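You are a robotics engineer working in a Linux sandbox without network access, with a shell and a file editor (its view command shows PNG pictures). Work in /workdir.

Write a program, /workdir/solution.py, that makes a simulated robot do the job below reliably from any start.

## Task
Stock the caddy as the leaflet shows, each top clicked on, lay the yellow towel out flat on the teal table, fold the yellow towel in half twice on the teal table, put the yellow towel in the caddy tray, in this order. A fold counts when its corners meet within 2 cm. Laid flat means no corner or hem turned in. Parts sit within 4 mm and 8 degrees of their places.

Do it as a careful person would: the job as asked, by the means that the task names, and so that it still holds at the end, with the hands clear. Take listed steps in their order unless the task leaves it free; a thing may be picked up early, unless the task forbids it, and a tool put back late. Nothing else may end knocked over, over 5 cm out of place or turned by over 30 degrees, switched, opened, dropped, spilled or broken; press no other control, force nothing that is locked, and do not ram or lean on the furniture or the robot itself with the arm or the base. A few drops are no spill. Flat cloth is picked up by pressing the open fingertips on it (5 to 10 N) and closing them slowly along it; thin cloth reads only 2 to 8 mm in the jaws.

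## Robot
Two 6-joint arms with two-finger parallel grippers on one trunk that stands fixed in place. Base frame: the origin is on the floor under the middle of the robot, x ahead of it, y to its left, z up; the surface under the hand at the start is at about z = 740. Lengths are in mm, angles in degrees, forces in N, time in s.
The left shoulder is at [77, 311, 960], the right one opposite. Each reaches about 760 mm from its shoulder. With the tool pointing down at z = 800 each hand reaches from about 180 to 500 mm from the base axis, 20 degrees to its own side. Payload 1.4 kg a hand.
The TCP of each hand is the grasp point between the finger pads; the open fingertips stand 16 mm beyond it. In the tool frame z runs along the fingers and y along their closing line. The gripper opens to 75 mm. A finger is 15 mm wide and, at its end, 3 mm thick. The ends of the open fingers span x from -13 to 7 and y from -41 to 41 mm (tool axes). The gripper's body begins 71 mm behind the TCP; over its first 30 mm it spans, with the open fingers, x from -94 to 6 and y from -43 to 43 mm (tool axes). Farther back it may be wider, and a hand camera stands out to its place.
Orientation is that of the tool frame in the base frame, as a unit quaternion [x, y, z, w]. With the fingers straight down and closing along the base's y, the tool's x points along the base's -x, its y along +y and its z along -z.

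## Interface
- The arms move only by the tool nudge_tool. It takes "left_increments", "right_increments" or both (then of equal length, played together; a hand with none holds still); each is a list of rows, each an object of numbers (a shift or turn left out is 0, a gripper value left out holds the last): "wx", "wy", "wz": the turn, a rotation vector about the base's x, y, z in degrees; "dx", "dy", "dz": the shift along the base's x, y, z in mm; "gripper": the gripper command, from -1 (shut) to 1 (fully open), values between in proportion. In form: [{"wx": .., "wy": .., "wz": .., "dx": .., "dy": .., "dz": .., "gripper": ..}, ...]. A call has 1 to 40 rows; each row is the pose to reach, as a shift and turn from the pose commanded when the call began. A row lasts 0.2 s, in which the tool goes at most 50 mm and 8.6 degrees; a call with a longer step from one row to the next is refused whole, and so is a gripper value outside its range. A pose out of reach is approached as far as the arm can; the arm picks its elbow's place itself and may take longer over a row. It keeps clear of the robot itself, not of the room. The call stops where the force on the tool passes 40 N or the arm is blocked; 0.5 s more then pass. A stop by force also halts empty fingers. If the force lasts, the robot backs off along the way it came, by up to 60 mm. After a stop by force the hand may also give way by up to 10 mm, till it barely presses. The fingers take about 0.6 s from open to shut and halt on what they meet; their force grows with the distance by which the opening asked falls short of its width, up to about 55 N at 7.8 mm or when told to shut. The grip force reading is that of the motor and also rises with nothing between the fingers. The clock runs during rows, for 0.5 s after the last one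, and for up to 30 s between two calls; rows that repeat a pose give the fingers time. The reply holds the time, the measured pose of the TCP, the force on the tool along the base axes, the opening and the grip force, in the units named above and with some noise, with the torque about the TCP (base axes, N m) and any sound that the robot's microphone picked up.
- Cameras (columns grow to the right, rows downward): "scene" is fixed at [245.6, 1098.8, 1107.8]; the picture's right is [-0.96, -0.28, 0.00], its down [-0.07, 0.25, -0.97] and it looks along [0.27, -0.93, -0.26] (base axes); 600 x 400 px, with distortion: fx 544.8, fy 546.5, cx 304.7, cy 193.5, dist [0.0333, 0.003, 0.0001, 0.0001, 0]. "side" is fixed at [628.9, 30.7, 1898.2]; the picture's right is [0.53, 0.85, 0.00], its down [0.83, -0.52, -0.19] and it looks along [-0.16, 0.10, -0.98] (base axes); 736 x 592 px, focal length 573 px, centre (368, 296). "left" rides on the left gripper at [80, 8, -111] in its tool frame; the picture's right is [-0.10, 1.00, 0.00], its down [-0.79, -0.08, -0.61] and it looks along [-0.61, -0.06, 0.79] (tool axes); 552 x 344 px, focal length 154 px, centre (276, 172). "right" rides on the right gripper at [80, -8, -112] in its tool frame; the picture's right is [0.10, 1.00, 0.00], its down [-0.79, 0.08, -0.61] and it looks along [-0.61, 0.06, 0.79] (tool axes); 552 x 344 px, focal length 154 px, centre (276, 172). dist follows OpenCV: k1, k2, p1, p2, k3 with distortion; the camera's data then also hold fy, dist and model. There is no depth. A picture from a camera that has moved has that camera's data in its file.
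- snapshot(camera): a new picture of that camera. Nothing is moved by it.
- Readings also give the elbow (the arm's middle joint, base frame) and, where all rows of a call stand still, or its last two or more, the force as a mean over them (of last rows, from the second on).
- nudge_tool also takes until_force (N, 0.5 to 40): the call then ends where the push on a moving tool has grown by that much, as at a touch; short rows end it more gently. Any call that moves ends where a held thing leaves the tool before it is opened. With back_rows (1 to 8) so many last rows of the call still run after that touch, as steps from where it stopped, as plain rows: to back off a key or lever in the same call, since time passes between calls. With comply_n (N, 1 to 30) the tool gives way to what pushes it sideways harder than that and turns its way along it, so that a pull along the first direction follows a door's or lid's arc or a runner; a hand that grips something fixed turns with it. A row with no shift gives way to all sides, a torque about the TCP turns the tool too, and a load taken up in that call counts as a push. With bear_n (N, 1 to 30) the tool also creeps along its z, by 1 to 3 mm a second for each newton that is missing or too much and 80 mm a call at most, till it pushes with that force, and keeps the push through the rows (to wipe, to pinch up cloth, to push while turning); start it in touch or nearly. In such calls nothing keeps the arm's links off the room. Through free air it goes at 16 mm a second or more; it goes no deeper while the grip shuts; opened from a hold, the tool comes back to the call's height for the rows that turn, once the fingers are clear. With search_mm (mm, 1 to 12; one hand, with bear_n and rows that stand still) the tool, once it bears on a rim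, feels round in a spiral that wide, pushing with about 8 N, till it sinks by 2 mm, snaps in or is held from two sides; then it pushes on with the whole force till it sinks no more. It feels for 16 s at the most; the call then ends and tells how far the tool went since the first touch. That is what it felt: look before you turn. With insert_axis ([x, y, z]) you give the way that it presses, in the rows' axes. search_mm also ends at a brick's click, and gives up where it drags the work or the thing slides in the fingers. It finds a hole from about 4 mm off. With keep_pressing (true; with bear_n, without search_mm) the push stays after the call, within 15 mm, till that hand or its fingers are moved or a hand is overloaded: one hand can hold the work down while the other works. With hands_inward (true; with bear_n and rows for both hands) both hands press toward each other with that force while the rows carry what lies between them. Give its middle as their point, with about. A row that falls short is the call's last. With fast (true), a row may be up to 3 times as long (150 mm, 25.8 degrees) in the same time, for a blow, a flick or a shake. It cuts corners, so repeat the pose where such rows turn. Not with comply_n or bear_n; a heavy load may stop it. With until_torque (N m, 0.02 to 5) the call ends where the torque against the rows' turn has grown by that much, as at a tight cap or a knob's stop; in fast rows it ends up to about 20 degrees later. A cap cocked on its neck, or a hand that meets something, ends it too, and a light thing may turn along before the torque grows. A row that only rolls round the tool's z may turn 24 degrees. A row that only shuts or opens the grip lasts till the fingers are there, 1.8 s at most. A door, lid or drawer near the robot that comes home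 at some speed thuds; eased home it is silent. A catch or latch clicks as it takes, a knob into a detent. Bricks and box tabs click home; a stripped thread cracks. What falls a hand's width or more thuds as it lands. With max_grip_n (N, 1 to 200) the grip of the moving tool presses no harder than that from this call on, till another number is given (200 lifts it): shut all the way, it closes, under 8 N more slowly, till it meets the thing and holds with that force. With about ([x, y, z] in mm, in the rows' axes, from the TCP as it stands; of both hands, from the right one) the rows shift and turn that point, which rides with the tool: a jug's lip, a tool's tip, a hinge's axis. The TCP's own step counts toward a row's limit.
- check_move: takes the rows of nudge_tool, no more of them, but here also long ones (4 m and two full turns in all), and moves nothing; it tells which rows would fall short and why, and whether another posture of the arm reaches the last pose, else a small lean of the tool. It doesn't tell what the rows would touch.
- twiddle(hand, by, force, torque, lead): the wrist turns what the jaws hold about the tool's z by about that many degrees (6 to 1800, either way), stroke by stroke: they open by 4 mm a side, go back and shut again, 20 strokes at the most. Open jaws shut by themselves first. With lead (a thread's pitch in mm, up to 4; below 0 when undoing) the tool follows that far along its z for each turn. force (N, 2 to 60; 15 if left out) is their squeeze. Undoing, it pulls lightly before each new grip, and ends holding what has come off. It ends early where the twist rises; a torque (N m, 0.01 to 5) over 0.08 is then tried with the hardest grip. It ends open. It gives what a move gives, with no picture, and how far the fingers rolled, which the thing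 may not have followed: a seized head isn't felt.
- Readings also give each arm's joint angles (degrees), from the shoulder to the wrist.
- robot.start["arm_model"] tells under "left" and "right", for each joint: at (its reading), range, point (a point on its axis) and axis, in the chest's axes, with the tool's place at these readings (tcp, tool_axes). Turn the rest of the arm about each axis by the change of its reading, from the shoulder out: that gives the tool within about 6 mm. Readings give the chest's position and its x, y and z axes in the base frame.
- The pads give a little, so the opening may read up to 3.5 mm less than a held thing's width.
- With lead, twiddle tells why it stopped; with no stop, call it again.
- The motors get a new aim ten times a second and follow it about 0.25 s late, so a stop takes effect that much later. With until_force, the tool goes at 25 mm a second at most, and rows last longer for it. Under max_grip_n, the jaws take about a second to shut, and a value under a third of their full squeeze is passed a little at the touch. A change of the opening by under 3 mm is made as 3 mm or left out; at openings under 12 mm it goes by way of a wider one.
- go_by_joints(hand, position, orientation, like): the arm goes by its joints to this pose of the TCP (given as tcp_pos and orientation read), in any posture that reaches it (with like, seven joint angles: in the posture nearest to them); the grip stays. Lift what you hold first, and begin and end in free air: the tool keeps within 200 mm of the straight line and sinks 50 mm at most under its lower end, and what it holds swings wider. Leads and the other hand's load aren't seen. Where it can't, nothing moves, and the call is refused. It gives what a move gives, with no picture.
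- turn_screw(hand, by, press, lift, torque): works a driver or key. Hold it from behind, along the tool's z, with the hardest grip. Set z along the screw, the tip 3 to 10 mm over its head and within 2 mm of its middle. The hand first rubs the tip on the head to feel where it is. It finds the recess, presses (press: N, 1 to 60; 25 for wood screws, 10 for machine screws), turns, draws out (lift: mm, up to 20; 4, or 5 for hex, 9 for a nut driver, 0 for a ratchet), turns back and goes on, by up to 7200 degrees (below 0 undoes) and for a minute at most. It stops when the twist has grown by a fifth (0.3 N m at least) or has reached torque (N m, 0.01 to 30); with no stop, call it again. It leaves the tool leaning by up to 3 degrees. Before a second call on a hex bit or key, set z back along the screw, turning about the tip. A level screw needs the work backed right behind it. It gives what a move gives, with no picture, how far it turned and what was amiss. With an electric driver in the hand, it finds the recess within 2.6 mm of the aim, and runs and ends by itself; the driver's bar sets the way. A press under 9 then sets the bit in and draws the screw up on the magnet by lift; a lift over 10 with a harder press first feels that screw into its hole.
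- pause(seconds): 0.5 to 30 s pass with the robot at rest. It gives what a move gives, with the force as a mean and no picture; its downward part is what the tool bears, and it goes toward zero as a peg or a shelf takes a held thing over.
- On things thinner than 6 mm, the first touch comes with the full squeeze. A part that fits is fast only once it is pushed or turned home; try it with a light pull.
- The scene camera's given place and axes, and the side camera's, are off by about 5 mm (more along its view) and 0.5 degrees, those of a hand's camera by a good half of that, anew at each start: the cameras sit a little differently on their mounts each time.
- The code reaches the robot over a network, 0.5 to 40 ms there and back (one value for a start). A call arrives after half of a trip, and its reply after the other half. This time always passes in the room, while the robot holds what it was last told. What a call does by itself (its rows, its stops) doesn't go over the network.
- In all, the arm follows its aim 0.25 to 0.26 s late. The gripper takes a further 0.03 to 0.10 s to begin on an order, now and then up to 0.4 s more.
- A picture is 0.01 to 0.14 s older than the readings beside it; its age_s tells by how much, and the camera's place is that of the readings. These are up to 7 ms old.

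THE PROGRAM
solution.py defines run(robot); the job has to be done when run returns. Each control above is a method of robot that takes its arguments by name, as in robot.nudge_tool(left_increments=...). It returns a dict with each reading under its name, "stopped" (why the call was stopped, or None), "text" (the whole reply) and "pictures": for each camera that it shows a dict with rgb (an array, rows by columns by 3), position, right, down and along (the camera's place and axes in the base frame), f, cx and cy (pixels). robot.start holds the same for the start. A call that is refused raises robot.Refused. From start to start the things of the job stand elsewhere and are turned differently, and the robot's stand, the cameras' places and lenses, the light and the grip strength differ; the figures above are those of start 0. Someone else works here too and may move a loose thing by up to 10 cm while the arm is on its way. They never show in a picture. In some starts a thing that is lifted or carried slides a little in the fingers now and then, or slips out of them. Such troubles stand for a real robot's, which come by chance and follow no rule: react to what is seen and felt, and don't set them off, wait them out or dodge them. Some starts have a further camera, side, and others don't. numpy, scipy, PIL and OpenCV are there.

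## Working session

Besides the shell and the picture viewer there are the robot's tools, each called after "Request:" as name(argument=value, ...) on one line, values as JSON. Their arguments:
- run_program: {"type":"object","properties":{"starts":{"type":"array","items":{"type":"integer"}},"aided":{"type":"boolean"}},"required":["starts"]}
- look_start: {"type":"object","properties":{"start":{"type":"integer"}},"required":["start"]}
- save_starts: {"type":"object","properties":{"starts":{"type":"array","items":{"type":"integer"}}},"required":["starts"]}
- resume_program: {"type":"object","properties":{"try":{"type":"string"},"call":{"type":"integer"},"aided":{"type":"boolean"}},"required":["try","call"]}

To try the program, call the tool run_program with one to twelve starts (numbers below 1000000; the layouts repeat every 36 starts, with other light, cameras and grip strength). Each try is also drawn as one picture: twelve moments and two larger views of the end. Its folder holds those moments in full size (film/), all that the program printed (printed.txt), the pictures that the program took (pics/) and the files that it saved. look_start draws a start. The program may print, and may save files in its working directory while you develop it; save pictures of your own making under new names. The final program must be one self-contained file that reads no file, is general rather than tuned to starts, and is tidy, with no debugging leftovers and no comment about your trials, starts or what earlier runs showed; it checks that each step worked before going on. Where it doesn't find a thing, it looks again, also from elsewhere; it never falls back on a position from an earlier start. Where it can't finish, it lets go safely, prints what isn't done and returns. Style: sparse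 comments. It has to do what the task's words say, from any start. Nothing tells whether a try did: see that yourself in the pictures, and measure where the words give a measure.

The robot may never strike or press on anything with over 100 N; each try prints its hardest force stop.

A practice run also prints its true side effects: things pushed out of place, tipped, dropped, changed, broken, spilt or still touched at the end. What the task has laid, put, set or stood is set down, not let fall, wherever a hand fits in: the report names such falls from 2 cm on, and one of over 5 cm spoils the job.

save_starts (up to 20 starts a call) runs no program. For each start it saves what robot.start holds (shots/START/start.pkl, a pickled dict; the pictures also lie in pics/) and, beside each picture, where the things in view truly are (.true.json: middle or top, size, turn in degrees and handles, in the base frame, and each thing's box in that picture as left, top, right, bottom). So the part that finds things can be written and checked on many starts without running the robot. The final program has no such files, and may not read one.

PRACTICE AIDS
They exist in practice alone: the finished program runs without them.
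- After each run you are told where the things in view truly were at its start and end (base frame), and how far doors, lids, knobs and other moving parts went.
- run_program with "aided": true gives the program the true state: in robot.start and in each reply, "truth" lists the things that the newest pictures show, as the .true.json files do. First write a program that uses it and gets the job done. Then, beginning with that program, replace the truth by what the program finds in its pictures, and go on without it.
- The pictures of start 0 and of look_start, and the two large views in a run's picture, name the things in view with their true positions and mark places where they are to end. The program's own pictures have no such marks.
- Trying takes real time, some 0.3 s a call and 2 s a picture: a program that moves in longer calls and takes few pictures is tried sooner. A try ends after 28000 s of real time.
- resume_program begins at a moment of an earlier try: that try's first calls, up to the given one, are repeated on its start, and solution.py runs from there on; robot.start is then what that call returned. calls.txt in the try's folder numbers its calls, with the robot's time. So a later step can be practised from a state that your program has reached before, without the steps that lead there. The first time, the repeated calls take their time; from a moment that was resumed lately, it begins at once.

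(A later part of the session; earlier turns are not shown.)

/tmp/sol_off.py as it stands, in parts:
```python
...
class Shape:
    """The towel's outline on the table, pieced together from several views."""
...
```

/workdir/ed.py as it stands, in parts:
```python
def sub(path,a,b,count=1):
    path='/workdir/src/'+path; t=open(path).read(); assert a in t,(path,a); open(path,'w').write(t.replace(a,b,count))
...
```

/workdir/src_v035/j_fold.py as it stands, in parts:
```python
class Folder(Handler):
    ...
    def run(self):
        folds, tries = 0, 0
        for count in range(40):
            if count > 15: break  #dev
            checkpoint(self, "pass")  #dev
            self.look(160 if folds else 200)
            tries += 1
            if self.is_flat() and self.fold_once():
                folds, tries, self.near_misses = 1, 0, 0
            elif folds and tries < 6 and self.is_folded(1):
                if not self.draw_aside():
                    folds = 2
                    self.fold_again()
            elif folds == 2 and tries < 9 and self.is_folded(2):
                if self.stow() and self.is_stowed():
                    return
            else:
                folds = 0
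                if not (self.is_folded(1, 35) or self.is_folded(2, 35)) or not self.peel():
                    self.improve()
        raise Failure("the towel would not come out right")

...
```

```bash
cd /workdir && cat build.py && cat src/j_fold.py
```

```text
import sys,glob,re
def text(final=False,tail=None):
    s=''.join(open(f).read() for f in sorted(glob.glob('/workdir/src/[a-y]_*.py')))
    if final: return ''.join(l for l in s.splitlines(True) if '#dev' not in l)
    return s+open('/workdir/src/z_dev.py').read()+(open(tail).read() if tail else '')
if __name__=='__main__':
    a=sys.argv[1:]
    open('/workdir/solution.py','w').write(text('final' in a,a[0] if a and a[0]!='final' else None))


class Folder(Handler):
    """Lays the towel flat, folds it twice and puts it in the tray."""

    SHORT = 17.0
    FOUR_LAYERS = 9.8
    # The fingertips' x, y and height from the tray's middle, and the hand's lean and tilt.
    STOWING = [(55, -55, 270, 5, 15), (55, -74, 195, 5, 15), (15, -78, 160, 5, 10), (-35, -78, 125, 5, 5), (-48, -61, 103, 12, 0),
               (-48, -18, 85, 25, -5), (-48, 22, 55, 37, -5), (-48, 45, 24, 39, -5)]

    def __init__(self, cell):
        super().__init__(cell)
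        self.folds, self.tries = 0, 0
        self.dropped, self.near_misses = np.zeros((0, 2)), 0

    def run(self):
        setbacks = 0
        for count in range(45):
            if count > 11: break  #dev
            checkpoint(self, "pass")  #dev
            try:
                if self.advance():
                    return
            except Failure:
                note("FAILURE", traceback.format_exc()[-300:])  #dev
                setbacks += 1
                if setbacks > 3:
                    raise
                self.cell.withdraw()
        raise Failure("the towel would not come out right")

    def advance(self):
        """Looks how the towel lies and takes the step that is due. Returns whether the job is done."""
        self.look(160 if self.folds else 200)
        self.tries += 1
        if self.is_flat() and self.fold_once():
            self.folds, self.tries, self.near_misses = 1, 0, 0
        elif self.folds and self.tries < 6 and self.is_folded(1):
            if not self.draw_aside():
                self.folds = 2
                self.fold_again()
        elif self.folds == 2 and self.tries < 9 and self.is_folded(2):
            return self.stow() and self.is_stowed()
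        else:
            self.folds = 0
            if not (self.is_folded(1, 35) or self.is_folded(2, 35)) or not self.peel():
                self.improve()
        return False

    def bounds(self):
        """How far left the towel may lie, and the x of its far hem when it is laid out."""
        far = max(self.cell.near_edge() + Shape.SIDE + 24, 600.0)
        limit = min(self.scene.caddy.world([[-113, -148, 0], [113, -148, 0]])[:, 1].min() - 45, 100)
        while self.scene.leaflet and self.scene.leaflet.gap(at_height((far - 20, limit), 0)) < 75:
            limit -= 5
        return limit, far

    def is_flat(self):
        quad, sides, stray = self.shape.measure()
        note("flat?", sides, "stray", stray, "area", self.shape.area / Shape.SIDE ** 2, quad and np.array([c.angle for c in quad]))  #dev
        return np.abs(sides - 328).max() < 18 and stray < 12.5 and self.shape.area > 0.955 * Shape.SIDE ** 2

    def is_folded(self, folds, slack=0):
        """Whether the outline is that of the towel folded so often; layers that miss each other make it larger."""
        box = np.array([corner.xy for corner in self.shape.box()])
        sides = np.sort(norm(box[:2] - box[1:3], axis=1))
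        note("folded?", folds, sides, "fill %.3f" % (self.shape.area / sides.prod())) if not slack else None  #dev
        return (np.abs(sides - ((168, 337) if folds == 1 else (168, 177))) < np.add(slack, (13, 15))).all() and (
            self.shape.area > (0.91 - slack / 300) * sides.prod())

    def promise(self, a, b):
        """How likely two corners of the outline are the ends of one hem, and a hem that wasn't just tried."""
        count, distance = len(self.shape.outline), norm(a.xy - b.xy)
        rim = Shape.STEP * min((a.index - b.index) % count, (b.index - a.index) % count)
        straight = np.exp(-((distance - Shape.SIDE) / 20) ** 2 - ((rim - distance) / 20) ** 2)
        again = all((norm(self.dropped - corner.xy, axis=1) < 70).any() for corner in (a, b))
        return (a.likeness + b.likeness + 0.8 * min(distance / Shape.SIDE, 1) + straight * a.likeness * b.likeness
                - max(rim - Shape.SIDE - 30, 0) / 150 - max(distance - Shape.SIDE - 15, 0) / 40 - 0.8 * again)

    def improve(self):
        shape, (limit, far) = self.shape, self.bounds()
        corners = shape.corners(160)
        pairs = sorted(((self.promise(*two), two) for two in itertools.combinations(corners, 2)
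                        if norm(two[0].xy - two[1].xy) > 120), key=lambda item: -item[0])
        shift = np.array([far - 170 - shape.centre[0], limit - shape.outline[:, 1].max()])
        options = []
        for promise, two in pairs[:6]:
            if options and promise < max(option[0] for option in options):
                break
            left, right = sorted(two, key=lambda corner: -corner.xy[1])
            if left.xy[1] - right.xy[1] > max(0.34 * norm(left.xy - right.xy), 90):
                cost, grips = self.pair((left, right), bearing(left.xy - right.xy) - 90)
                note("pair", promise, left.xy, right.xy, cost)  #dev
                if grips:
                    options.append((promise - cost / 100 - 0.15 * (not self.trails(grips)), grips))
        merit, grips = max(options, key=lambda option: option[0], default=(-9, None))
        self.dropped = np.zeros((0, 2))
        if grips and merit > pairs[0][0] - 0.6:
            self.hang_out(grips)
        elif norm(shift) > 60:
            self.drag(sorted(corners, key=lambda corner: 0.5 * max(corner.angle - 100, 0) - corner.xy @ unit(shift)), shift)
        elif grips:
            self.hang_out(grips)
        else:
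            arm, grip = self.take_any(sorted(corners, key=lambda corner: -corner.likeness))
            if grip:
                self.spill(arm, grip)

    def take_any(self, corners, shift=0.0):
        """Pinches the first of these corners that a hand reaches."""
        for corner in corners:
            options = [(cost + norm(corner.xy + shift - arm.model.base[:2]) / 20, arm, grip) for arm in self.cell.arms
                       for cost, grip in self.grips(arm, corner, corner.bite, 0.8 * (corner.angle > 125))[:1]]
            if options:
                cost, arm, grip = min(options, key=lambda option: option[0])
                return arm, self.take_one(arm, [(cost, grip)])
        raise Failure("the towel is out of reach")

    def drag(self, corners, shift):
        arm, grip = self.take_any(corners, shift)
        note("drag", arm.side, grip and grip.xy, shift)  #dev
        if grip:
            end = grip.xy + shift
            self.steer({arm: [(xy, 18, grip.yaw) for xy in line(grip.anchor, end, 5)[1:]] + [(end, 7, grip.yaw)]})
            self.let_go({arm: -grip.corner.inward})
            self.last = self.last + shift

    def peel(self):
        """Opens a folded towel: skims it lower and lower till the uppermost corner is caught, and hangs it by that."""
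        corner = self.loose_corner(self.shape)
        options = [(cost + 10 * (arm is self.left), arm, grip) for arm in self.cell.arms
                   for cost, grip in self.grips(arm, corner, 40, 0.6)[:1]]
        for level in (22, 16, 9, 5)[2 * (self.shape.area > 0.4 * Shape.SIDE ** 2):] if options else ():
            cost, arm, grip = min(options, key=lambda option: option[0])
            note("peel", arm.side, level)  #dev
            grip = self.take_one(arm, [(cost, grip.at(corner.xy, level))])
            if grip:
                self.spill(arm, grip)
                return True
        return False

    def spill(self, arm, grip):
        """Lifts the towel with one hand till it hangs free, and trails it down onto the table."""
        limit, far = self.bounds()
        start, end = np.array([(far - 200, limit - 165 - 110 * arm.sign), (far - 200, limit - 165 + 130 * arm.sign)])
        places = [(grip.xy, 200), (grip.xy, 350), (grip.xy, 460), (start, 460), (start, 350)]
        places += [(xy, height) for xy, height in zip(line(start, end, 5)[1:], (260, 170, 80, 8))]
        if self.steer({arm: [(xy, height, grip.yaw) for xy, height in places]}):
            self.let_go({arm: unit(end - start)}, 15)
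        else:
            self.abandon([arm])
        self.last = (start + end) / 2

    def trails(self, grips):
        """Whether the cloth lies on the robot's side of the hands, once these are side by side."""
        left, right = grips[self.left].corner, grips[self.right].corner
        return cross(left.xy - right.xy, left.inward + right.inward) > 0

    def hang_out(self, grips):
        """Lifts the towel with both hands, draws it taut between them and drags it down onto the table.

        A curled hem tucks itself under each time, so where little is amiss every third drag goes the other way.
        """
        grips = self.take(grips)
        if grips is None:
            return
        self.near_misses = (self.near_misses + 1) * (self.shape.area > 0.85 * Shape.SIDE ** 2)
        left, right = grips[self.left].anchor, grips[self.right].anchor
        middle, span, across = (left + right) / 2, norm(left - right), bearing(left - right)
        turned, (limit, far) = wrap(90 - across), self.bounds()

        def places(stations):
            return {arm: [(np.array(centre) + arm.sign * width / 2 * heading(across + share * turned), height,
                           grips[arm].yaw + share * turned) for centre, width, height, share in stations] for arm in grips}

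        top = np.array([far - 290, limit - Shape.SIDE / 2])
        rise = [(middle + t * (top - middle), span, height, t) for t, height in ((0, 60), (0.25, 170), (0.6, 290), (1, 370))]
        good = self.steer(places(rise), 28)
        for _ in range(9):
            if not good:
                break
            asked = span + 22
            top[1] = limit - 20 - max(asked, 290) / 2
            good = self.steer(places([(top, asked, 370, 1)]), 12, 2)
            span = norm(self.tip(self.left) - self.tip(self.right))
            if span < asked - 9:
                break
        note("stretch", asked, span, self.left.force, self.right.force) if good else None  #dev
        held(self, grips, "taut")  #dev
        y, drop = top[1], 325 if span < 360 else 255
        contrary = self.near_misses > 0 and self.near_misses % 3 == 0
        way = 1 if span < 360 and self.trails(grips) != contrary else -1
        start, end = (max(far - 410, 215), far - 22) if way > 0 else (far - 270 + drop, far - 318)
        stations = [((start, y), span, drop + 12, 1)]
        stations += [((x, y), span, height, 1) for x, height in line((start, drop + 12), (end - 35 * way, 25), 7)[1:]]
        note("lay", way, start, end)  #dev
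        if good and self.steer(places(stations[:1]), 22, 3) and self.steer(places(stations[1:] + [((end, y), span, 7, 1)]), 20):
            held(self, grips, "laid")  #dev
            self.dropped = np.array([self.tip(arm)[:2] for arm in grips])
            self.let_go({arm: unit(np.array([way * (span < 360), arm.sign])) for arm in grips}, 18)
            self.last = np.array([end - way * drop * 0.45, y])
        else:
            self.abandon(grips)

    @staticmethod
    def arch(rim, anchor, goal, height):
        """The way of a fold that lays the rim onto the goal, and the fingertips' path as (progress, xy, height)."""
        way = unit(goal - rim)
        end = anchor + 2 * ((rim + goal) / 2 - anchor) @ way * way
        apex = 0.42 * norm(end - anchor)
        return way, [(t, anchor + t * (end - anchor), max(rise * apex, height))
                     for t, rise in ((0.1, 0.3), (0.3, 0.72), (0.45, 1), (0.55, 1), (0.75, 0.65), (0.95, 0.25), (1, 0))]

    def turn_over(self, arm, grip, goal):
        """The poses that fold a gripped corner onto the goal, and the way that corner then points."""
        way, path = self.arch(grip.corner.xy, grip.anchor, goal, 13)
        twist, options = np.clip(grip.yaw + 2 * wrap(bearing(way) - grip.yaw - 90, 180), -108, 108) - grip.yaw, []
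        for share in (1, 0.75, 0.5, 0.25, 0):
            poses = [self.posture(arm, xy, height, grip.yaw + share * twist * min(1.2 * t, 1)) for t, xy, height in path]
            options.append((min(self.room(poses[4:] + [(poses[-1][0] + np.r_[25 * way, -7], poses[-1][1])]), 22), share, poses))
            if options[-1][0] == 22:
                break
        note("arch", arm.side, "twist", twist, share, 0, "end", path[-1][1])  #dev
        return max(options)[2], 2 * (grip.corner.inward @ way) * way - grip.corner.inward

    def fold_once(self):
        """Folds the far hem onto the near one. Returns False where the towel doesn't lie right for that.

        The upper half is laid a little to the left, as it will be the inner one of the second fold.
        """
        quad = self.shape.quad()
        k = int(np.argmax([quad[k].xy[0] + quad[k - 1].xy[0] for k in range(4)]))
        far, near = (quad[k], quad[k - 1]), np.array([quad[k - 3].xy, quad[k - 2].xy])
        yaw, away = bearing(far[0].xy - far[1].xy) - 90, heading(bearing(near[0] - near[1]) - 90)
        grips = self.pair(far, yaw, 35.0)[1]
        note("fold plans", yaw, bool(grips), near[:, 0] - self.cell.near_edge())  #dev
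        if not grips or abs(yaw) > 15 or near[:, 0].min() < max(self.cell.near_edge() + 8, 230):
            return False
        if self.take(grips):
            ways = self.lay_over(grips, near, away)
            if ways:
                held(self, grips, "over")  #dev
                self.let_go(ways)
                self.last = (self.last + near.mean(0)) / 2
            else:
                self.abandon(grips)
        return True

    def lay_over(self, grips, near, away):
        """Lays the upper half down, and again till the crease is midway, since the pinches take up more or less cloth.

        It is lifted each time, as it would else drag the lower half along, and taken right back where it went too far.
        Returns the ways the corners point.
        """
        short, dragged = np.full(2, self.SHORT), np.full(2, 2.0)
        back, first = {arm: [] for arm in grips}, 0
        for _ in range(4):
            arches = {arm: self.turn_over(arm, grips[arm], goal + gap * away + [0, 7]) for arm, goal, gap in zip(grips, near, short)}
            if not self.carry({arm: back[arm] + poses[first:] for arm, (poses, _) in arches.items()}, 16, 2):
                return None
            views = [self.snap(arm) for arm in grips]
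            hem = edge_beyond(views, near, -away, 5, 25, self.cell.near_edge())
            crease = edge_beyond(views, near + 163 * away, away, 12, 110)
            dragged = np.where(np.isnan(hem), dragged, hem)
            lack = 2 * (np.where(np.isnan(crease), crease[::-1], crease) + dragged) + [8, 3]
            lack = np.where(np.isnan(lack), short, lack)
            note("lay over", short, "hem", hem, "crease", crease, "lack", lack)  #dev
            held(self, [], "laid over")  #dev
            if -7 < lack.min() and lack.max() < 12:
                break
            first = 4 if lack.min() > -7 else 0
            short = short - np.clip(0.9 * lack, -20, 32)
            back = {arm: poses[first:6][::-1] + [grips[arm].pose(14, 0)] * (first == 0) for arm, (poses, _) in arches.items()}
        return {arm: way for arm, (_, way) in arches.items()}

    @staticmethod
    def ends(shape, aside=0.0):
        """Places on the right and on the left end of the strip, so far from their middles toward its far side."""
        box = shape.box()
        middles = sorted(((a.xy + b.xy) / 2 for a, b in zip(box, box[1:] + box[:1])), key=lambda xy: xy[1])[::3]
        across = heading(bearing(middles[1] - middles[0]) - 90)
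        return [Corner(xy + aside * across, [heading(bearing(across) + way * k) for k in (1, 179)])
                for xy, way in zip(middles, (1, -1))]

    def take_end(self, aside):
        options = self.grips(self.right, self.ends(self.shape, aside)[0], 44, 0.99, pile=4.5, tilts=(10, 18, 25, 0))
        return self.take_one(self.right, options, lambda shape: self.ends(shape, aside))

    def draw_aside(self):
        """Draws the strip to where the hands have room for the second fold. Returns False where it lies there."""
        right, left = self.ends(self.shape)
        shift = np.array([395, min(self.scene.caddy.xy[1] - 295, -148)]) - left.xy
        if shift[1] > -18:
            return False
        shift[0] = np.clip(shift[0], shift[1] / 2, -shift[1] / 2)
        grip = self.take_end(np.clip(120 * cross(left.inward, shift) / (left.inward @ shift), -48, 48))
        note("aside", left.xy, shift, bearing(right.inward))  #dev
        if grip:
            self.last = self.last + shift
            if self.carry({self.right: [tip_pose(grip.anchor + t * shift, 12, grip.attitude(14 + 16 * t)) for t in (0.3, 0.6, 1)]}, 18):
                self.slip_off(self.right, left.inward, opening=32)
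            else:
                self.abandon([self.right])
        return True

    def fold_again(self):
        """Folds the strip's right end onto its left one.

        The hand holds it nearer to the loose corners, which would else flop over; the crease is stiffer.
        """
        checkpoint(self, "fold again")  #dev
        pose = self.cell.vantage(self.left, self.ends(self.shape, -25)[1].xy, 170)
        if pose and not self.cell.go(self.left, *pose, OPEN):
            self.views.append(self.snap(self.left))
            self.shape = Shape(self.views, self.shape.grid, self.scene.caddy)
            show(self, "closer")  #dev
        arm, goal = self.right, self.ends(self.shape, -25)[1].xy
        grip = self.take_end(-25)
        if grip is None:
            return
        way, path = self.arch(grip.anchor - 29 * grip.corner.inward, grip.anchor, goal + [1, 3], 13)
        poses = [tip_pose(xy, height, grip.attitude(14 - 59 * min(1.2 * t, 1))) for t, xy, height in path]
        note("bends", [int(arm.model.bend(*pose)) for pose in poses], self.room(poses), "goal", goal, "end", path[-1][1])  #dev
        if not self.carry({arm: poses}, 14):
            return self.abandon([arm])
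        held(self, [arm], "over")  #dev
        self.slip_off(arm, way)
        self.last = goal - Shape.SIDE / 4 * way

    @staticmethod
    def loose_corner(shape):
        return max(shape.box(), key=lambda corner: corner.xy[1] - corner.xy[0])

    def left_hem(self, shape, along):
        """The place on the folded towel's left hems that is so far from its loose corners."""
        corner = self.loose_corner(shape)
        inward, hem = sorted(corner.edges, key=lambda edge: edge[1])
        return [Corner(corner.xy + along * hem, [heading(bearing(inward) + k) for k in (-89, 89)])]

    def into_tray(self):
        """Poses that sweep the hanging towel into the tray and lay it down from right to left, the same side up."""
        caddy, poses = self.scene.caddy, []
        yaw = np.degrees(caddy.pose[2])
        for x, y, height, lean, tilt in self.STOWING:
            xy = caddy.world(Caddy.TRAY + np.array([x, y, 0]))[:2]
            options = [tip_pose(xy, height, swung(attitude(yaw, tilt + more), heading(yaw - 90), lean))
                       for more in (0, -4, 5, -8, 10, 15, 20)]
            poses.append(max(options, key=lambda pose: min(self.left.model.bend(*pose), 45) + 4 * min(self.room([pose], 12), 12)))
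        if min(self.left.model.bend(*pose) for pose in poses) < 20 or self.room(poses, 12) < 3:
            raise Failure("the tray is out of reach")
        return poses, heading(yaw + 90)

    def stow(self):
        """Lifts the folded towel next to its corners, so that they stay together, and lays it into the tray.

        Returns whether it was lifted; it isn't where the jaws' width tells that they missed the lowest layer.
        """
        checkpoint(self, "stow")  #dev
        arm = self.left
        for along in (35, 50, 65, 80):
            options = self.grips(arm, self.left_hem(self.shape, along)[0], 55, 0.99, pile=12, tilts=(10, 16, 22, 28, 5, 0))
            if options:
                break
        else:
            self.tries = 9
        grip = self.take_one(arm, options, lambda shape: self.left_hem(shape, along))
        if grip is None:
            return False
        if arm.width < self.FOUR_LAYERS and self.tries < 7:
            self.slip_off(arm, -grip.corner.inward, 1.0)
            return False
        lift = [tip_pose(grip.anchor + shift, height, grip.attitude(lean))
                for shift, height, lean in (((8, -8), 70, 38), ((15, -5), 150, 32), ((15, 40), 230, 30))]
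        p, R = self.into_tray()[0][0]
        lift += [self.posture(arm, (x, y), 325, yaw)
                 for x, y, yaw in line([*grip.anchor + [15, 70], grip.yaw], [*p[:2], bearing(R[:, 1]) - 90], 8)]
        if not self.carry({arm: lift + [(p, R)]}, 20, 3):
            self.abandon([arm])
            return True
        self.cell.recheck_caddy(self.snap(arm))
        held(self, [arm], "carried")  #dev
        down, way = self.into_tray()
        note("bends", [int(arm.model.bend(*pose)) for pose in lift + down], self.room(down, 12), bearing(way))  #dev
        self.carry({arm: down}, 14)
        held(self, [arm], "in tray")  #dev
        self.slip_off(arm, way, 1.0)
        return True

    def on_caddy(self):
        """The places on the caddy that the towel covers, counted from the tray's middle, and the area there."""
        caddy = self.scene.caddy
        tray = caddy.world(Caddy.TRAY)[:2]
        self.cell.park(self.right)
        self.views = []
        for shift, turned in (((-20, -10), 0), ((0, 30), -30)):
            pose = self.cell.vantage(self.left, tray + shift, 200, turned)
            if pose and not self.cell.go(self.left, *pose, OPEN):
                self.views.append(self.snap(self.left))
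        grid = Grid(tray - 220, tray + 220, 3)
        yellow, seen = grid.average(self.views, lambda view: view.shade("yellow"), 30, 0.02)
        covered = cv2.morphologyEx(np.uint8((yellow > 0.5 * seen) & (seen > 0.5)), cv2.MORPH_OPEN, disc(2)) > 0
        self.last = tray; show(self, "end")  #dev
        return (caddy.local(grid.points(0)[covered]) - Caddy.TRAY)[:, :2], covered.sum() * grid.step ** 2

    def is_stowed(self):
        """Whether the towel lies folded in the tray. Where it lies there otherwise, it is taken out again."""
        for _ in range(3):
            places, area = self.on_caddy()
            aside = np.abs(places).max(1, initial=0)
            note("stowed?", area ** 0.5, np.percentile(places, [1, 99], axis=0).T if area else "")  #dev
            if 135 ** 2 < area < 198 ** 2 and np.mean(aside < 116) > 0.97 and np.linalg.cond(np.cov(places.T)) < 2.1:
                return True
            if np.sum(aside < 65) < 100:
                break
            xy = self.scene.caddy.world(np.r_[np.median(places[aside < 65], axis=0), 0] + Caddy.TRAY)[:2]
            grip = Grip(Corner(xy + [0, 20], (heading(-45), heading(-135))), 0, 20, 45)
            if not self.cell.go(self.left, *grip.pose(70), grip.opening) and self.shut({self.left: grip}):
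                self.spill(self.left, grip)
                break
        return False
```

```bash
cd /workdir && cp -r src src_v039 && python3 - <<'E'
from ed import *
sub('j_fold.py','0.955 * Shape.SIDE','0.972 * Shape.SIDE')
sub('j_fold.py','if count > 11: break','if count > 15: break')
E
python3 build.py && cat src/a_base.py src/e_motion.py src/y_main.py src/z_dev.py
```

```text
"""Stock the caddy, lay the towel flat, fold it twice and put it in the tray.

The hand cameras first calibrate both arms against the caddy and the table. All places are
in that calibrated frame (mm), with the table's top at z = TABLE.
"""
import copy
import itertools
import re

import cv2
import numpy as np

TABLE = 740.0
TIP = 16.0
OPEN = 75.0
UP = np.array([0.0, 0.0, 1.0])
DOWN = np.diag([-1.0, 1.0, -1.0])
norm = np.linalg.norm


class Failure(Exception):
    pass


def turn(vector):
    return cv2.Rodrigues(np.asarray(vector, float))[0]


def turn_of(rotation):
    return cv2.Rodrigues(np.ascontiguousarray(rotation))[0].ravel()


def unit(vector):
    return vector / (norm(vector, axis=-1, keepdims=True) + 1e-12)


def cross(a, b):
    return a[..., 0] * b[..., 1] - a[..., 1] * b[..., 0]


def heading(degrees):
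    return np.array([np.cos(np.radians(degrees)), np.sin(np.radians(degrees))])


def bearing(vector):
    return float(np.degrees(np.arctan2(vector[1], vector[0])))


def wrap(degrees, period=360.0):
    return (degrees + period / 2) % period - period / 2


def at_height(xy, height):
    return np.array([xy[0], xy[1], TABLE + height])


def attitude(yaw, tilt=0.0, lean=0.0):
    """The tool with its back toward yaw, its fingers swung that way by tilt and leftward by lean."""
    yaw, tilt, lean = np.radians([yaw, tilt, lean])
    return turn([0, 0, yaw]) @ turn([0, -tilt, 0]) @ turn([lean, 0, 0]) @ DOWN


def swung(R, way, degrees):
    """The attitude with its fingers swung that way."""
    return turn(np.radians(degrees) * np.array([way[1], -way[0], 0])) @ R


def rings(profile, count=40):
    angles = np.linspace(0, 2 * np.pi, count, endpoint=False)
    return np.vstack([np.c_[r * np.cos(angles), r * np.sin(angles), np.full(count, z)] for r, z in profile])


def line(a, b, count, margin=0.0):
    return np.asarray(a, float) + np.linspace(margin, 1 - margin, count)[:, None] * np.subtract(b, a)


def hand_points(opening):
    """Points on the fingers, the gripper's body, the wrist and the camera, in the tool frame."""
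    points = []
    for z, front, thick in ((16, -8, 3), (7, -15, 5), (-4, -22, 7), (-14, -31, 10), (-24, -40, 14), (-39, -62, 20),
                            (-50, -92, 25), (-66, -92, 25)):
        points += [(x, side * (opening / 2 + y), z) for x in np.linspace(front, 5, 2 + (5 - front) // 14)
                   for y in (0, thick) for side in (-1, 1)]
    points += [(x, y, z) for x in np.linspace(-94, 6, 7) for y in np.linspace(-45, 45, 6) for z in (-66, -90)]
    points += [(x, y, z) for x in (40, 72, 88, 104) for y in (-20, 0, 20) for z in (-102, -118, -134)]
    return np.vstack([points, rings([(32, -115), (32, -140), (32, -165)], 10) - [44, 0, 0],
                      rings([(50, -180), (50, -220)], 12) - [65, 0, 0]])


class Model:
    """An arm's kinematics, with the errors of its joint readings, its camera mount and its base."""

    JOINTS = [0, 1, 3, 4, 5, 6]
    # Joint offsets, mount shift, mount turn, base shift, base tilt, sag of four joints per N m.
    MEAN = np.r_[np.zeros(16), np.radians([-0.9, 0.04, 0.0, 0.35, 0.6])]
    SPREAD = np.r_[np.radians([0.5, 0.7, 0.7, 3, 3, 3]), 3.5, 3, 3.5, np.radians([0.35] * 3), 12, 4, 4,
                   np.radians([0.25, 0.4, 0.04, 0.04, 0.3, 0.4])]
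    PLAY = np.radians([0.1, 0.05, 0.05, 0.07, 0.07, 0.07])
    MASSES = np.array([1.4, 1.0, 0.4, 0.4, 0.9])
    STIFFNESS = np.array([78.0, 78.0, 78.0, 11.0, 10.0, 10.0])

    def __init__(self, start, side):
        told, chest = start["arm_model"][side], np.array(start["chest position"]).round()
        self.zero = np.radians(told["at"])[self.JOINTS]
        self.limits = np.radians(np.add(told["range"], [3, -3]))[self.JOINTS].T
        self.points = np.array(told["point"])[self.JOINTS] + chest
        self.axes = unit(np.array(told["axis"])[self.JOINTS])
        self.tcp = np.array(told["tcp"]) + chest
        self.frame = turn(turn_of(np.array(told["tool_axes"]).T))
        self.base = self.points[0]
        picture = start["pictures"][side]
        p, R = self.chain(np.radians(start[side + "_joint angles"])[self.JOINTS])[:2]
        self.mount = (picture["position"] - p) @ R
        self.mount_axes = R.T @ turn(turn_of(np.column_stack([picture[k] for k in ("right", "down", "along")])))
        self.errors = self.MEAN.copy()
        self.fingers = None

    def chain(self, q):
        R, t, points, axes = np.eye(3), np.zeros(3), [], []
        for point, axis, angle in zip(self.points, self.axes, q - self.zero):
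            points.append(R @ point + t)
            axes.append(R @ axis)
            step = turn(axis * angle)
            t, R = t + R @ (point - step @ point), R @ step
        return R @ self.tcp + t, R @ self.frame, np.array(points), np.array(axes)

    def load(self, q):
        p, R, points, axes = self.chain(q)
        centres = np.vstack([(points[1:4] + points[2:5]) / 2, points[5], p + R @ [-35, 0, -100]])
        arms = [self.MASSES[j - 1:] @ (centres[j - 1:] - points[j]) for j in range(1, 5)]
        return 9.81e-3 * (np.cross(arms, -UP) * axes[1:5]).sum(1)

    def offsets(self, q):
        return self.errors[:6] + np.r_[0, self.errors[17:] * self.load(q), 0]

    def tool(self, q):
        p, R = self.chain(q + self.offsets(q))[:2]
        tilt = turn([*self.errors[15:17], 0])
        return self.base + self.errors[12:15] + tilt @ (p - self.base), tilt @ R

    def eye(self):
        """The camera's place and axes in the tool frame."""
        return self.mount + self.errors[6:9], turn(self.errors[9:12]) @ self.mount_axes

    def camera(self, q):
        """The camera's pose, and how its shift and turn follow from the errors."""
        (p, R), (shift, axes) = self.tool(q), self.eye()
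        place = p + R @ shift
        read, frame, points, spins = self.chain(q + self.errors[:6])
        joints = np.r_[np.cross(spins, read + frame @ shift - points).T, spins.T]
        slope = np.zeros((6, len(self.errors)))
        slope[:, :6], slope[:, 17:] = joints, joints[:, 1:5] * self.load(q)
        slope[:3, 6:9], slope[3:, 9:12], slope[:3, 12:15] = R, R, np.eye(3)
        slope[:, 15:17] = np.r_[np.cross(np.eye(3)[:2], place - self.base).T, np.eye(3)[:, :2]]
        return place, R @ axes, slope

    def solve(self, p, R, limits, q=None):
        """Joint angles for a pose, and by how much they miss it. At a joint's end the attitude gives way first."""
        if q is None:
            radial, way = bearing(p - self.base), self.axes[0, 2]
            swing = np.degrees(np.arctan2(R[:2, 2] @ heading(radial), -R[2, 2]))
            q = np.radians([way * radial, 50, 90, 50 - swing, 90, way * wrap(radial + 90 - bearing(R[:, 1]))])
        for _ in range(40):
            q = np.clip(q, *limits)
            got, frame, points, axes = self.chain(q)
            miss = np.r_[p - got, 200 * turn_of(R @ frame.T)]
            J = np.r_[np.cross(axes, got - points).T, 200 * axes.T]
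            step = np.linalg.solve(J.T @ J + 25 * np.eye(6), J.T @ miss)
            stuck = np.where(step < 0, q <= limits[0], q >= limits[1])
            if stuck.any():
                weights = np.repeat([1, 0.2], 3)
                J = J * weights[:, None] * ~stuck
                step = np.linalg.solve(J.T @ J + 25 * np.eye(6), J.T @ (weights * miss))
            if norm(step) < 1e-4:
                break
            q = q + step * min(1, 0.4 / np.abs(step).max())
        return np.clip(q, *limits), norm(miss)

    def joints(self, p, R):
        """The joint readings that bring the tool to this pose, and by how much they miss it."""
        tilt = turn([*self.errors[15:17], 0])
        q, miss = self.solve(self.base + tilt.T @ (p - self.base - self.errors[12:15]), tilt.T @ R,
                             self.limits + self.errors[:6])
        return q - self.offsets(q - self.errors[:6]), miss

    def attainable(self, track):
        """The commanded (place, attitude, opening) items, kept within the joints' ranges."""
        q, items = None, []
        for p, R, opening in track:
            q, miss = self.solve(p, R, self.limits, q)
            items.append((p, R, opening) if miss < 0.5 else (*self.chain(q)[:2], opening))
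        return items

    def bend(self, p, R):
        """The elbow's angle at this pose, or 0 where it is out of reach. A stretched arm shakes and reads badly."""
        q, miss = self.joints(p, R)
        return np.degrees(q[2]) * (miss < 0.5)

    def reaches(self, p, R, bend=25.0):
        return self.bend(p, R) > bend

    def body(self, p, R):
        """Points on the hand and on the forearm at this pose."""
        elbow, wrist = self.chain(self.joints(p, R)[0])[2][2:4]
        around = rings([(70, 0), (45, 55), (45, -55)], 8)
        return np.vstack([p + hand_points(50) @ R.T, (line(elbow, wrist, 6)[:, None] + around).reshape(-1, 3)])

    def command(self, p, R, force=None):
        """The pose to ask for, so that the soft joints rest at (p, R) and push with that force."""
        q = self.joints(p, R)[0]
        if force is not None:
            got, _, points, axes = self.chain(q)
            q = q + 1e-3 * np.cross(axes, got - points) @ force / self.STIFFNESS
        return self.chain(q)[:2]


def clearance(poses, opening, obstacles, held=None, table=True):
    points = hand_points(opening)
    if held:
        points = np.vstack([points, held.kind.clouds[0][::3] @ held.axes.T + held.origin])
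    points = np.array([p + points @ R.T for p, R in poses])
    wrist = points[:, (hand_points(opening)[:, 2] < -30).nonzero()[0], 2].min() - TABLE
    return min([wrist] * table + [obstacle.gap(points).min() for obstacle in obstacles])


def apart(first, second):
    return norm(first[:, None] - second, axis=2).min()


def glide(start, end, count):
    """Even steps from one (place, attitude, opening) to another."""
    swing = turn_of(end[1] @ start[1].T)
    return [(start[0] + t * (end[0] - start[0]), turn(t * swing) @ start[1], start[2] + t * (end[2] - start[2]))
            for t in np.linspace(0, 1, count + 1)[1:]]


def rows_for(start, end, pace):
    return max(norm(end[0] - start[0]) / pace, np.degrees(norm(turn_of(end[1] @ start[1].T))) / 8, 1)


class Step:
    """A pose to go to, the opening to have there and the force to push with; pace is in mm a row."""

    def __init__(self, p, R, opening=None, force=None, pace=45.0, rows=1):
        self.p, self.R, self.opening = np.array(p, float), R, opening
        self.force, self.pace, self.rows = force, pace, rows


class Arm:
    def __init__(self, rig, side):
        self.rig, self.side = rig, side
        self.sign = 1 if side == "left" else -1
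        self.model = Model(rig.robot.start, side)
        self.aim = self.model.chain(self.q)[:2]
        self.asked, self.held = OPEN, None

    @property
    def q(self):
        """The joint readings, sharpened by the finer reading of the tool's place."""
        q = np.radians(self.rig.readings[self.side + "_joint angles"])[Model.JOINTS]
        got, _, points, axes = self.model.chain(q)
        J = np.cross(axes, got - points)
        return q + J @ np.linalg.solve(J.T @ J + 4e4 * np.eye(3), self.rig.readings[self.side + "_tcp_pos"] - got)

    @property
    def width(self):
        return self.rig.readings[self.side + "_grip_width"]

    @property
    def force(self):
        return np.array(self.rig.readings[self.side + "_contact_force"])

    def pose(self):
        return self.model.tool(self.q)

    def radial(self, xy):
        return bearing(np.asarray(xy)[:2] - self.model.base[:2])

    def trust_readings(self):
        """Counts the next move from where the hand is, so that it makes up for the joints' lag."""
        self.aim = self.model.chain(self.q)[:2]

    def move(self, *steps, **options):
        return self.rig.move({self: steps}, **options)

    def arc(self, start, end, count=None):
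        """Poses from one to another, swinging round the arm's base."""
        base, polar = self.model.base[:2], []
        for p, R in (start, end):
            angle = self.radial(p)
            polar.append((np.array([norm(p[:2] - base), angle, p[2]]), turn(-np.radians(angle) * UP) @ R))
        (a, first), (b, last) = polar
        rolls = [np.radians(wrap(bearing(R[:, 1]) - 90)) for R in (first, last)]
        first, last = turn(-rolls[0] * UP) @ first, turn(-rolls[1] * UP) @ last
        count = count or int(np.ceil(max(norm(end[0] - start[0]) / 85, abs(rolls[1] - rolls[0]) / 0.25, 1)))
        poses = []
        for t in np.linspace(0, 1, count + 1)[1:]:
            radius, angle, z = a + t * (b - a)
            yaw = np.radians(angle) + rolls[0] + t * (rolls[1] - rolls[0])
            poses.append((np.r_[base + radius * heading(angle), z],
                          turn(yaw * UP) @ turn(t * turn_of(last @ first.T)) @ first))
        return poses

    def within_reach(self, p, R, pull=0.0, bend=35.0):
        inward = -np.r_[heading(self.radial(p)), 0]
        pull = min(pull, max(norm((p - self.model.base)[:2]) - 260, 0))
        for shift in (0, 15, 30, 50, 75, 100, 140, -20, -40):
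            if self.model.reaches(p + (pull + shift) * inward, R, bend):
                return p + (pull + shift) * inward
        return None

    def swung(self, R, xy, degrees):
        """The attitude with its fingers swung away from the arm's base."""
        return swung(R, heading(self.radial(xy)), degrees)

    def raised(self, p, R, height, pull):
        for frame, degrees in itertools.product((R, attitude(bearing(R[:, 1]) - 90)), (0, 15, 30)):
            frame = self.swung(frame, p, degrees)
            place = self.within_reach(np.r_[p[:2], height], frame, pull)
            if place is not None:
                return place, frame
        return None

    def route(self, p, R, obstacles, opening=None):
        """Steps up, over and down to a pose, as low as the obstacles allow."""
        start, options = self.pose(), []
        width = self.width if self.held else max(self.width, opening or 0)
        for pull, rise in [(pull, rise) for pull in (0, 70, 140) for rise in (0, 20, 40, 65, 95, 130)]:
            height = max(min(start[0][2], TABLE + 270), p[2]) + rise
            ends = [self.raised(*pose, height, pull) for pose in (start, (p, R))]
            if None in ends:
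                continue
            poses = [ends[0], *self.arc(*ends), (p, R)]
            dense = [ends[0], *self.arc(*ends, 4 * len(poses)), *((at, R) for at in line(ends[1][0], p, 5)[1:3])]
            room = min(clearance(dense, width, obstacles, self.held), 14)
            options.append((room - 0.01 * len(options), poses))
            if room == 14:
                break
        room, poses = max(options, key=lambda option: option[0], default=(-1, None))
        note("route room", room, len(options)) if room < 13 else None  #dev
        if room < min(clearance([start], width, obstacles, self.held) - 8, 0) or poses is None:
            raise Failure("no free way for the %s hand" % self.side)
        if norm(poses[0][0] - start[0]) < 1 and np.allclose(poses[0][1], start[1]):
            poses = poses[1:]
        if len(poses) > 1 and norm(poses[-2][0] - p) < 1 and np.allclose(poses[-2][1], R):
            poses = poses[:-1]
        pace = 35 if self.held else 45
        return [Step(*pose, None if k == 0 and len(poses) > 1 else opening, pace=pace) for k, pose in enumerate(poses)]

    def settle(self, p, R, within=1.0, tries=2):
        for _ in range(tries):
            at, frame = self.pose()
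            if norm(at - p) < within and norm(turn_of(R @ frame.T)) < 0.01:
                break
            self.trust_readings()
            self.move(Step(p, R))

    def snap(self):
        if self.q[2] < np.radians(50):
            self.rig.call("pause", seconds=1.5)
        picture = self.rig.call("snapshot", camera=self.side)["pictures"][self.side]
        return View(self.model, self.q, self.width, picture)


class Rig:
    def __init__(self, robot):
        self.robot, self.readings, self.heard = robot, dict(robot.start), ""
        self.left, self.right = self.arms = [Arm(self, "left"), Arm(self, "right")]

    def call(self, name, **arguments):
        reply = getattr(self.robot, name)(**arguments)
        self.readings.update(reply)
        self.heard += str(reply.get("heard", ""))
        return reply

    def move(self, plans, rest=1, **options):
        """Plays the arms' steps side by side. Returns why it stopped short, or None."""
        tracks = {arm: [(*arm.aim, arm.asked)] for arm in plans}
        for steps in zip(*plans.values()):
            legs = [(track[-1], (*arm.model.command(step.p, step.R, step.force),
                                 track[-1][2] if step.opening is None else step.opening))
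                    for (arm, track), step in zip(tracks.items(), steps)]
            count = np.ceil(max(max(rows_for(*leg, step.pace), step.rows) for step, leg in zip(steps, legs)))
            for track, leg in zip(tracks.values(), legs):
                track += glide(*leg, int(count))
        return self.play({arm: arm.model.attainable(track[1:]) for arm, track in tracks.items()}, rest, options)

    def play(self, tracks, rest, options):
        tracks, setbacks = {arm: track + track[-1:] * rest for arm, track in tracks.items()}, 0
        while any(tracks.values()):
            chunks = {arm: [(*arm.aim, arm.asked)] for arm in tracks}
            for items in zip(*tracks.values()):
                count = np.ceil(max(rows_for(chunk[-1], item, 48) - 0.01 for chunk, item in zip(chunks.values(), items)))
                for chunk, item in zip(chunks.values(), items):
                    chunk += glide(chunk[-1], item, int(count))
            rows = {arm.side + "_increments": [self.row(arm, *item) for item in chunk[1:41]] for arm, chunk in chunks.items()}
            reply = self.call("nudge_tool", **rows, **options)
            short = dict(re.findall(r"(left|right) hand out of reach.*?row (\d+)", reply["text"]))
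            played = min(map(int, short.values()), default=40)
            for arm, chunk in chunks.items():
                p, R, arm.asked = chunk[:played + 1][-1]
                arm.aim, tracks[arm] = (p, R), chunk[played + 1:][2 * len(short):] or chunk[played + 1:][-1:]
                if arm.side in short or reply["stopped"]:
                    arm.trust_readings()
            setbacks += bool(short)
            note("short", [l[60:] for l in reply["text"].splitlines() if "out of reach" in l]) if short else None  #dev
            if reply["stopped"] or setbacks > 4:
                note("stopped:", reply["stopped"])  #dev
                return reply["stopped"] or "out of reach"
        return None

    @staticmethod
    def row(arm, p, R, opening):
        values = [*(p - arm.aim[0]), *np.degrees(turn_of(R @ arm.aim[1].T)), np.clip(2 * opening / OPEN - 1, -1, 1)]
        return dict(zip(("dx", "dy", "dz", "wx", "wy", "wz", "gripper"), map(float, values)))

    def swing(self, goals, opening=None):
        """Takes hands that are clear of the table's things to their poses."""
        starts = {arm: arm.pose() for arm in goals}
        count = max(len(arm.arc(starts[arm], goal)) for arm, goal in goals.items())
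        for arm in goals:
            arm.trust_readings()
        return self.move({arm: [Step(p, R, opening) for p, R in arm.arc(starts[arm], goal, count)]
                          for arm, goal in goals.items()})


def run(robot):
    cell, left = Cell(robot), ["stock the caddy", "lay the towel flat, fold it twice and put it in the tray"]
    try:
        cell.survey()
        for worker in (Stocker, Folder):
            worker(cell).run()
            left.pop(0)
    except (Failure, robot.Refused) as failure:
        print("Not done: %s (%s)." % ("; ".join(left), failure))
    try:
        cell.withdraw()
    except (Failure, robot.Refused) as failure:
        print("The hands are not parked (%s)." % failure)


import os, pickle, time, traceback
DEV = {'t0': time.time(), 'log': None, 'n': 0, 'time': 0}
cv2.setNumThreads(1)
np.set_printoptions(precision=1, suppress=True, linewidth=200)


def note(*words):
    text = ' '.join('%.2f' % w if isinstance(w, (float, np.floating)) else str(w) for w in words)
    print('[%d %.0fs %.0fr]' % (DEV['n'], DEV['time'], time.time() - DEV['t0']), text, file=DEV['log'], flush=True)


def keep(name, rgb):
    if DEV['log'] or DEV.get('dir'):
        cv2.imwrite(os.path.join(DEV.get('dir', '.'), '%04d_%s.png' % (DEV['n'], name)), np.clip(rgb, 0, 255).astype(np.uint8)[..., ::-1])


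class Recorder:
    def __init__(self, robot):
        self.robot, self.start, self.Refused = robot, robot.start, robot.Refused
        self.file = open('calls.pkl', 'wb'); DEV['log'] = open('notes.txt', 'w'); self.put('start', {}, robot.start)

    def put(self, name, args, reply):
        r = dict(reply)
        if 'truth' in r: DEV['truth'] = {t['name']: t for t in r['truth']}
        DEV['time'] = r.get('time', DEV['time'])
        r['pictures'] = {k: dict(p, rgb=cv2.imencode('.png', p['rgb'])[1]) for k, p in r.get('pictures', {}).items()}
        pickle.dump((name, args, r), self.file); self.file.flush()

    def __getattr__(self, name):
        def call(**args):
            DEV['n'] += 1
            try: reply = getattr(self.robot, name)(**args)
            except self.Refused as e:
                self.put(name, args, {'refused': str(e)}); note('REFUSED', e); raise
            self.put(name, args, reply)
            return reply
        return call


_run = globals().get('run')


def run(robot):
    robot = Recorder(robot)
    try: globals().get('trial', _run)(robot)
    except Exception:
        note(traceback.format_exc()); print(traceback.format_exc()[-300:])


def variant(*values):
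    try: return values[int(os.getcwd().split('start')[1].split('_')[0]) % len(values)]
    except Exception: return values[0]


NAMES = {'tin': 'wax tin', 'applicator': 'wax applicator', 'bottle': 'polish bottle', 'lid': 'wax tin lid', 'cap': 'polish cap', 'grip': 'applicator grip'}


def _offset(self):
    t = DEV.get('truth', {}).get('waxing caddy')
    if t and self.scene.caddy: DEV['off'] = np.r_[self.scene.caddy.xy - t['centre'][:2], 0]
    return DEV.get('off', np.zeros(3))


def _truth(self, name, foot, view=None, held=False):
    t = DEV.get('truth', {}).get(NAMES[name])
    if not t: return ''
    return 'true-est %s tilt %s' % (np.r_[t['centre'][:2], t['centre'][2] - t['size'][2] / 2] + _offset(self) - foot, t.get('tilt'))


def _report(self, tag):
    s = self.scene
    note(tag, 'caddy', s.caddy.pose, 'off', _offset(self), 'leaflet', s.leaflet and s.leaflet.pose, {k: p.xy for k, p in s.parts.items()})


Cell.truth, Cell.report = _truth, _report


class _Out(pickle.Pickler):
    def persistent_id(self, obj):
        if isinstance(obj, type) and globals().get(obj.__name__) is obj: return obj.__name__
        if isinstance(obj, Recorder) or type(obj).__name__ == 'Replay': return 'robot'
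        if isinstance(obj, np.ndarray) and obj.ndim > 1 and obj.size > 150000: return 'none'


def checkpoint(state, tag=''):
    if DEV['log']:
        with open('state_%04d.pkl' % DEV['n'], 'wb') as f: _Out(f).dump(state)
        note('checkpoint', tag)


def restore(path, robot):
    class In(pickle.Unpickler):
        def persistent_load(self, name): return robot if name == 'robot' else None if name == 'none' else globals()[name]
    DEV['n'] = int(path[-8:-4])
    return In(open(path, 'rb')).load()


def _towel(h):
    t = DEV.get('truth', {}).get('yellow towel')
    return (np.array(t['own_corners']) + _offset(h.cell) - [0, 0, TABLE], t) if t else (None, None)


def true_corner(h, xy):
    c, t = _towel(h)
    if c is None: return ''
    k = int(np.argmin(norm(c[:, :2] - xy, axis=1)))
    return 'true %d at %s' % (k, np.r_[c[k, :2] - xy, c[k, 2]])


def _flat(c): return ' '.join('(%d %d %d)' % tuple(p) for p in c.round())


def held(h, grips, tag):
    for arm in grips: keep(tag.replace(' ', '') + '_' + arm.side, arm.snap().rgb)
    try: keep(tag.replace(' ', '') + '_scene', h.rig.call('snapshot', camera='scene')['pictures']['scene']['rgb']) if tag in ('taut', 'over', 'carried') else None
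    except Exception: pass
    c, t = _towel(h)
    note(tag, [(arm.side, arm.width, (h.tip(arm) - [0, 0, TABLE]).round()) for arm in grips], '' if c is None else _flat(c))


def show(h, tag):
    c, t = _towel(h); s = h.shape
    g = Grid(h.last - 250, h.last + 250, 1.25)
    im = np.ascontiguousarray(np.clip(g.average(h.views, lambda v: v.rgb, 3, 0.001)[0], 0, 255).astype(np.uint8))
    f = lambda p: tuple(np.int32(g.cells(p[:2]) + .5))
    if tag != 'end':
        for p in s.outline: cv2.circle(im, f(p), 0, (255, 0, 0), -1)
        for k in s.corners(160): cv2.putText(im, '%d' % k.angle, f(k.xy - 22 * k.inward + [4, -12]), 0, .4, (0, 0, 0))
    if c is not None:
        for k, p in enumerate(c): cv2.circle(im, f(p), 2, (0, 0, 255), 1); cv2.putText(im, '%d:%d' % (k, p[2]), f(p + [-8 * (k - 1.5), 4, 0]), 0, .35, (255, 255, 255))
        note(tag, _flat(c), 'open', t['lies_open'], 'top', t['top_z'] - TABLE, 'area', s.area / 332 ** 2, 'SPREAD', max(norm((a - b)[:2]) for a in c for b in c))
    keep(tag, im)
    if c is not None and t['lies_open'] < 0.6 and s.measure()[2] < 25 or tag == 'end':
        with open('views_%04d.pkl' % DEV['n'], 'wb') as f: pickle.dump([(np.uint8(v.rgb), np.uint8(v.clear), v.p, v.R, v.focal, v.centre) for v in h.views] + [[k.xy for k in s.quad() or []], c], f)
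```

```bash
cd /workdir && cat t71.py; cat fs.py; ls runs | tail -30
```

```text
from off import *
import glob
m=module()
for run in sys.argv[1:]:
  run,k=run.split(':')
  sts=sorted(glob.glob(f'runs/{run}/state_*.pkl'))
  for st in [sts[int(i)] for i in k.split(',')]:
    stop=int(st[-8:-4])
    r=Replay(run,m); r.i=stop; s=m.restore(st,r); r.see(r.c[stop][2])
    for a,v in (('folds',0),('tries',0),('slips',0)):
        if not hasattr(s,a): setattr(s,a,v)
    if os.environ.get('FOLDS'): s.folds=int(os.environ['FOLDS'])
    try: s.run()
    except End as e: print('END',e,r.i,len(r.c))
# corner offsets by layer: L1 near-left (bottom), L2 far-left, L3 far-right, L4 near-right (top)
import re,glob,sys,numpy as np
np.set_printoptions(precision=0,suppress=True,linewidth=220)
def pts(l): return np.array([list(map(float,x)) for x in re.findall(r'\((-?\d+) (-?\d+) (-?\d+)\)',l)])
f=lambda v:'%4d%4d'%tuple(np.round(v[:2]))
acc={}
for pat in sys.argv[1:]:
  for run in sorted(glob.glob('runs/'+pat),key=lambda s:(s.split('_')[0],int(s.split('start')[1]))):
    order=None; out=''; last=None
    for l in open(run+'/notes.txt'):
        if re.search(r'\] (shape|end) ',l):
            c=pts(l)
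            if len(c)<4: continue
            last=c; op=float(re.search(r'open ([\d.]+)',l)[1])
            if order is None: continue
            c=c[order]
            if stage in('half','aside') and op>0.4:
                out+=' %s L%s R%s |'%(stage,f(c[1]-c[0]),f(c[2]-c[3])); acc.setdefault(stage,[]).append(np.r_[(c[1]-c[0])[:2],(c[2]-c[3])[:2]]); stage='aside'
            elif op<0.4 or '] end' in l:
                tag='end' if '] end' in l else 'qu'; d=c-c[0]; sp=max(np.linalg.norm((a-b)[:2]) for a in c for b in c)
                out+=' %s %s,%s,%s z%d S%3d |'%(tag,f(d[1]),f(d[2]),f(d[3]),c[3,2],sp)
                if sp<45: acc.setdefault(tag,[]).append(d[1:,:2].ravel())
        if '] over ' in l and "'left'" in l and last is not None:
            near=np.argsort(last[:,0])[:2]; far=np.argsort(last[:,0])[2:]
            near=near[np.argsort(-last[near,1])]; far=far[np.argsort(-last[far,1])]
            order=[near[0],far[0],far[1],near[1]]; stage='half'; out+='\n   ' if out else ''
    print('%-12s'%run[5:].replace('start',''),out)
for k,v in acc.items(): print(k,len(v),'median',np.median(v,0),'std',np.std(v,0))
036_start262
036_start263
036_start266
036_start269
036_start280
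037_start256
037_start268
037_start271
037_start274
037_start275
037_start277
037_start279
037_start283
037_start284
037_start285
037_start286
037_start287
038_start290
038_start292
038_start300
038_start301
038_start303
038_start304
038_start306
038_start308
038_start310
038_start315
038_start316
038_start321
039_start303
```

```bash
cd /workdir && timeout 300 python3 t71.py 037_start274:-1,-2 2>&1 | tail -20; tail -5 solution.py
```

```text
END diverged at 413: nudge_tool vs snapshot 413 432
[411 692s 3r] shape (293 -141 8) (299 -147 3) (299 -153 24) (295 -141 14) open 0.27 top 45.00 area 0.27 SPREAD 13.42
[411 692s 3r] flat? [169.5 162.7 168.9 173.4] stray 11.98 area 0.27 [ 96.6  98.1 115.8  91. ]
[411 692s 3r] folded? 1 [173.3 182.9] fill 0.933
[411 692s 3r] folded? 2 [173.3 182.9] fill 0.933
[414 700s 3r] agrees [0. 0.]
[414 700s 3r] take left yaw 0 tilt 10 al 1.00 bite 55 [ 325.4 -142.1] moved [1.  2.7] angle 177 true 1 at [-27.6  -8.1   3. ]
[416 707s 3r] shut [(11.2, array([1. , 0.5, 4.3]), np.float64(3.8))]
[418 709s 3r] taken [('left', 10.5, array([ 327., -194.,   13.]))] (305 -174 14) (309 -178 7) (301 -172 46) (307 -166 20)
[423 720s 4r] carried [('left', 9.3, array([479., 133., 269.]))] (455 148 277) (461 147 270) (448 134 304) (456 152 288)
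[423 720s 4r] bends [85, 67, 62, 53, 51, 49, 53, 56, 49, 48, 54, 53, 64, 77, 92, 100, 104, 105, 104] 10.34 89.99
[425 726s 4r] in tray [('left', 9.0, array([377., 234.,  23.]))] (349 254 29) (362 236 10) (353 257 62) (355 262 37)
[430 734s 4r] end (345 275 11) (364 237 10) (344 263 29) (348 278 16) open 0.24 top 51.00 area 0.27 SPREAD 44.01
[430 734s 4r] stowed? 155.68 [[-91.  62.]
 [-82.  80.]]
        for k, p in enumerate(c): cv2.circle(im, f(p), 2, (0, 0, 255), 1); cv2.putText(im, '%d:%d' % (k, p[2]), f(p + [-8 * (k - 1.5), 4, 0]), 0, .35, (255, 255, 255))
        note(tag, _flat(c), 'open', t['lies_open'], 'top', t['top_z'] - TABLE, 'area', s.area / 332 ** 2, 'SPREAD', max(norm((a - b)[:2]) for a in c for b in c))
    keep(tag, im)
    if c is not None and t['lies_open'] < 0.6 and s.measure()[2] < 25 or tag == 'end':
        with open('views_%04d.pkl' % DEV['n'], 'wb') as f: pickle.dump([(np.uint8(v.rgb), np.uint8(v.clear), v.p, v.R, v.focal, v.centre) for v in h.views] + [[k.xy for k in s.quad() or []], c], f)
```

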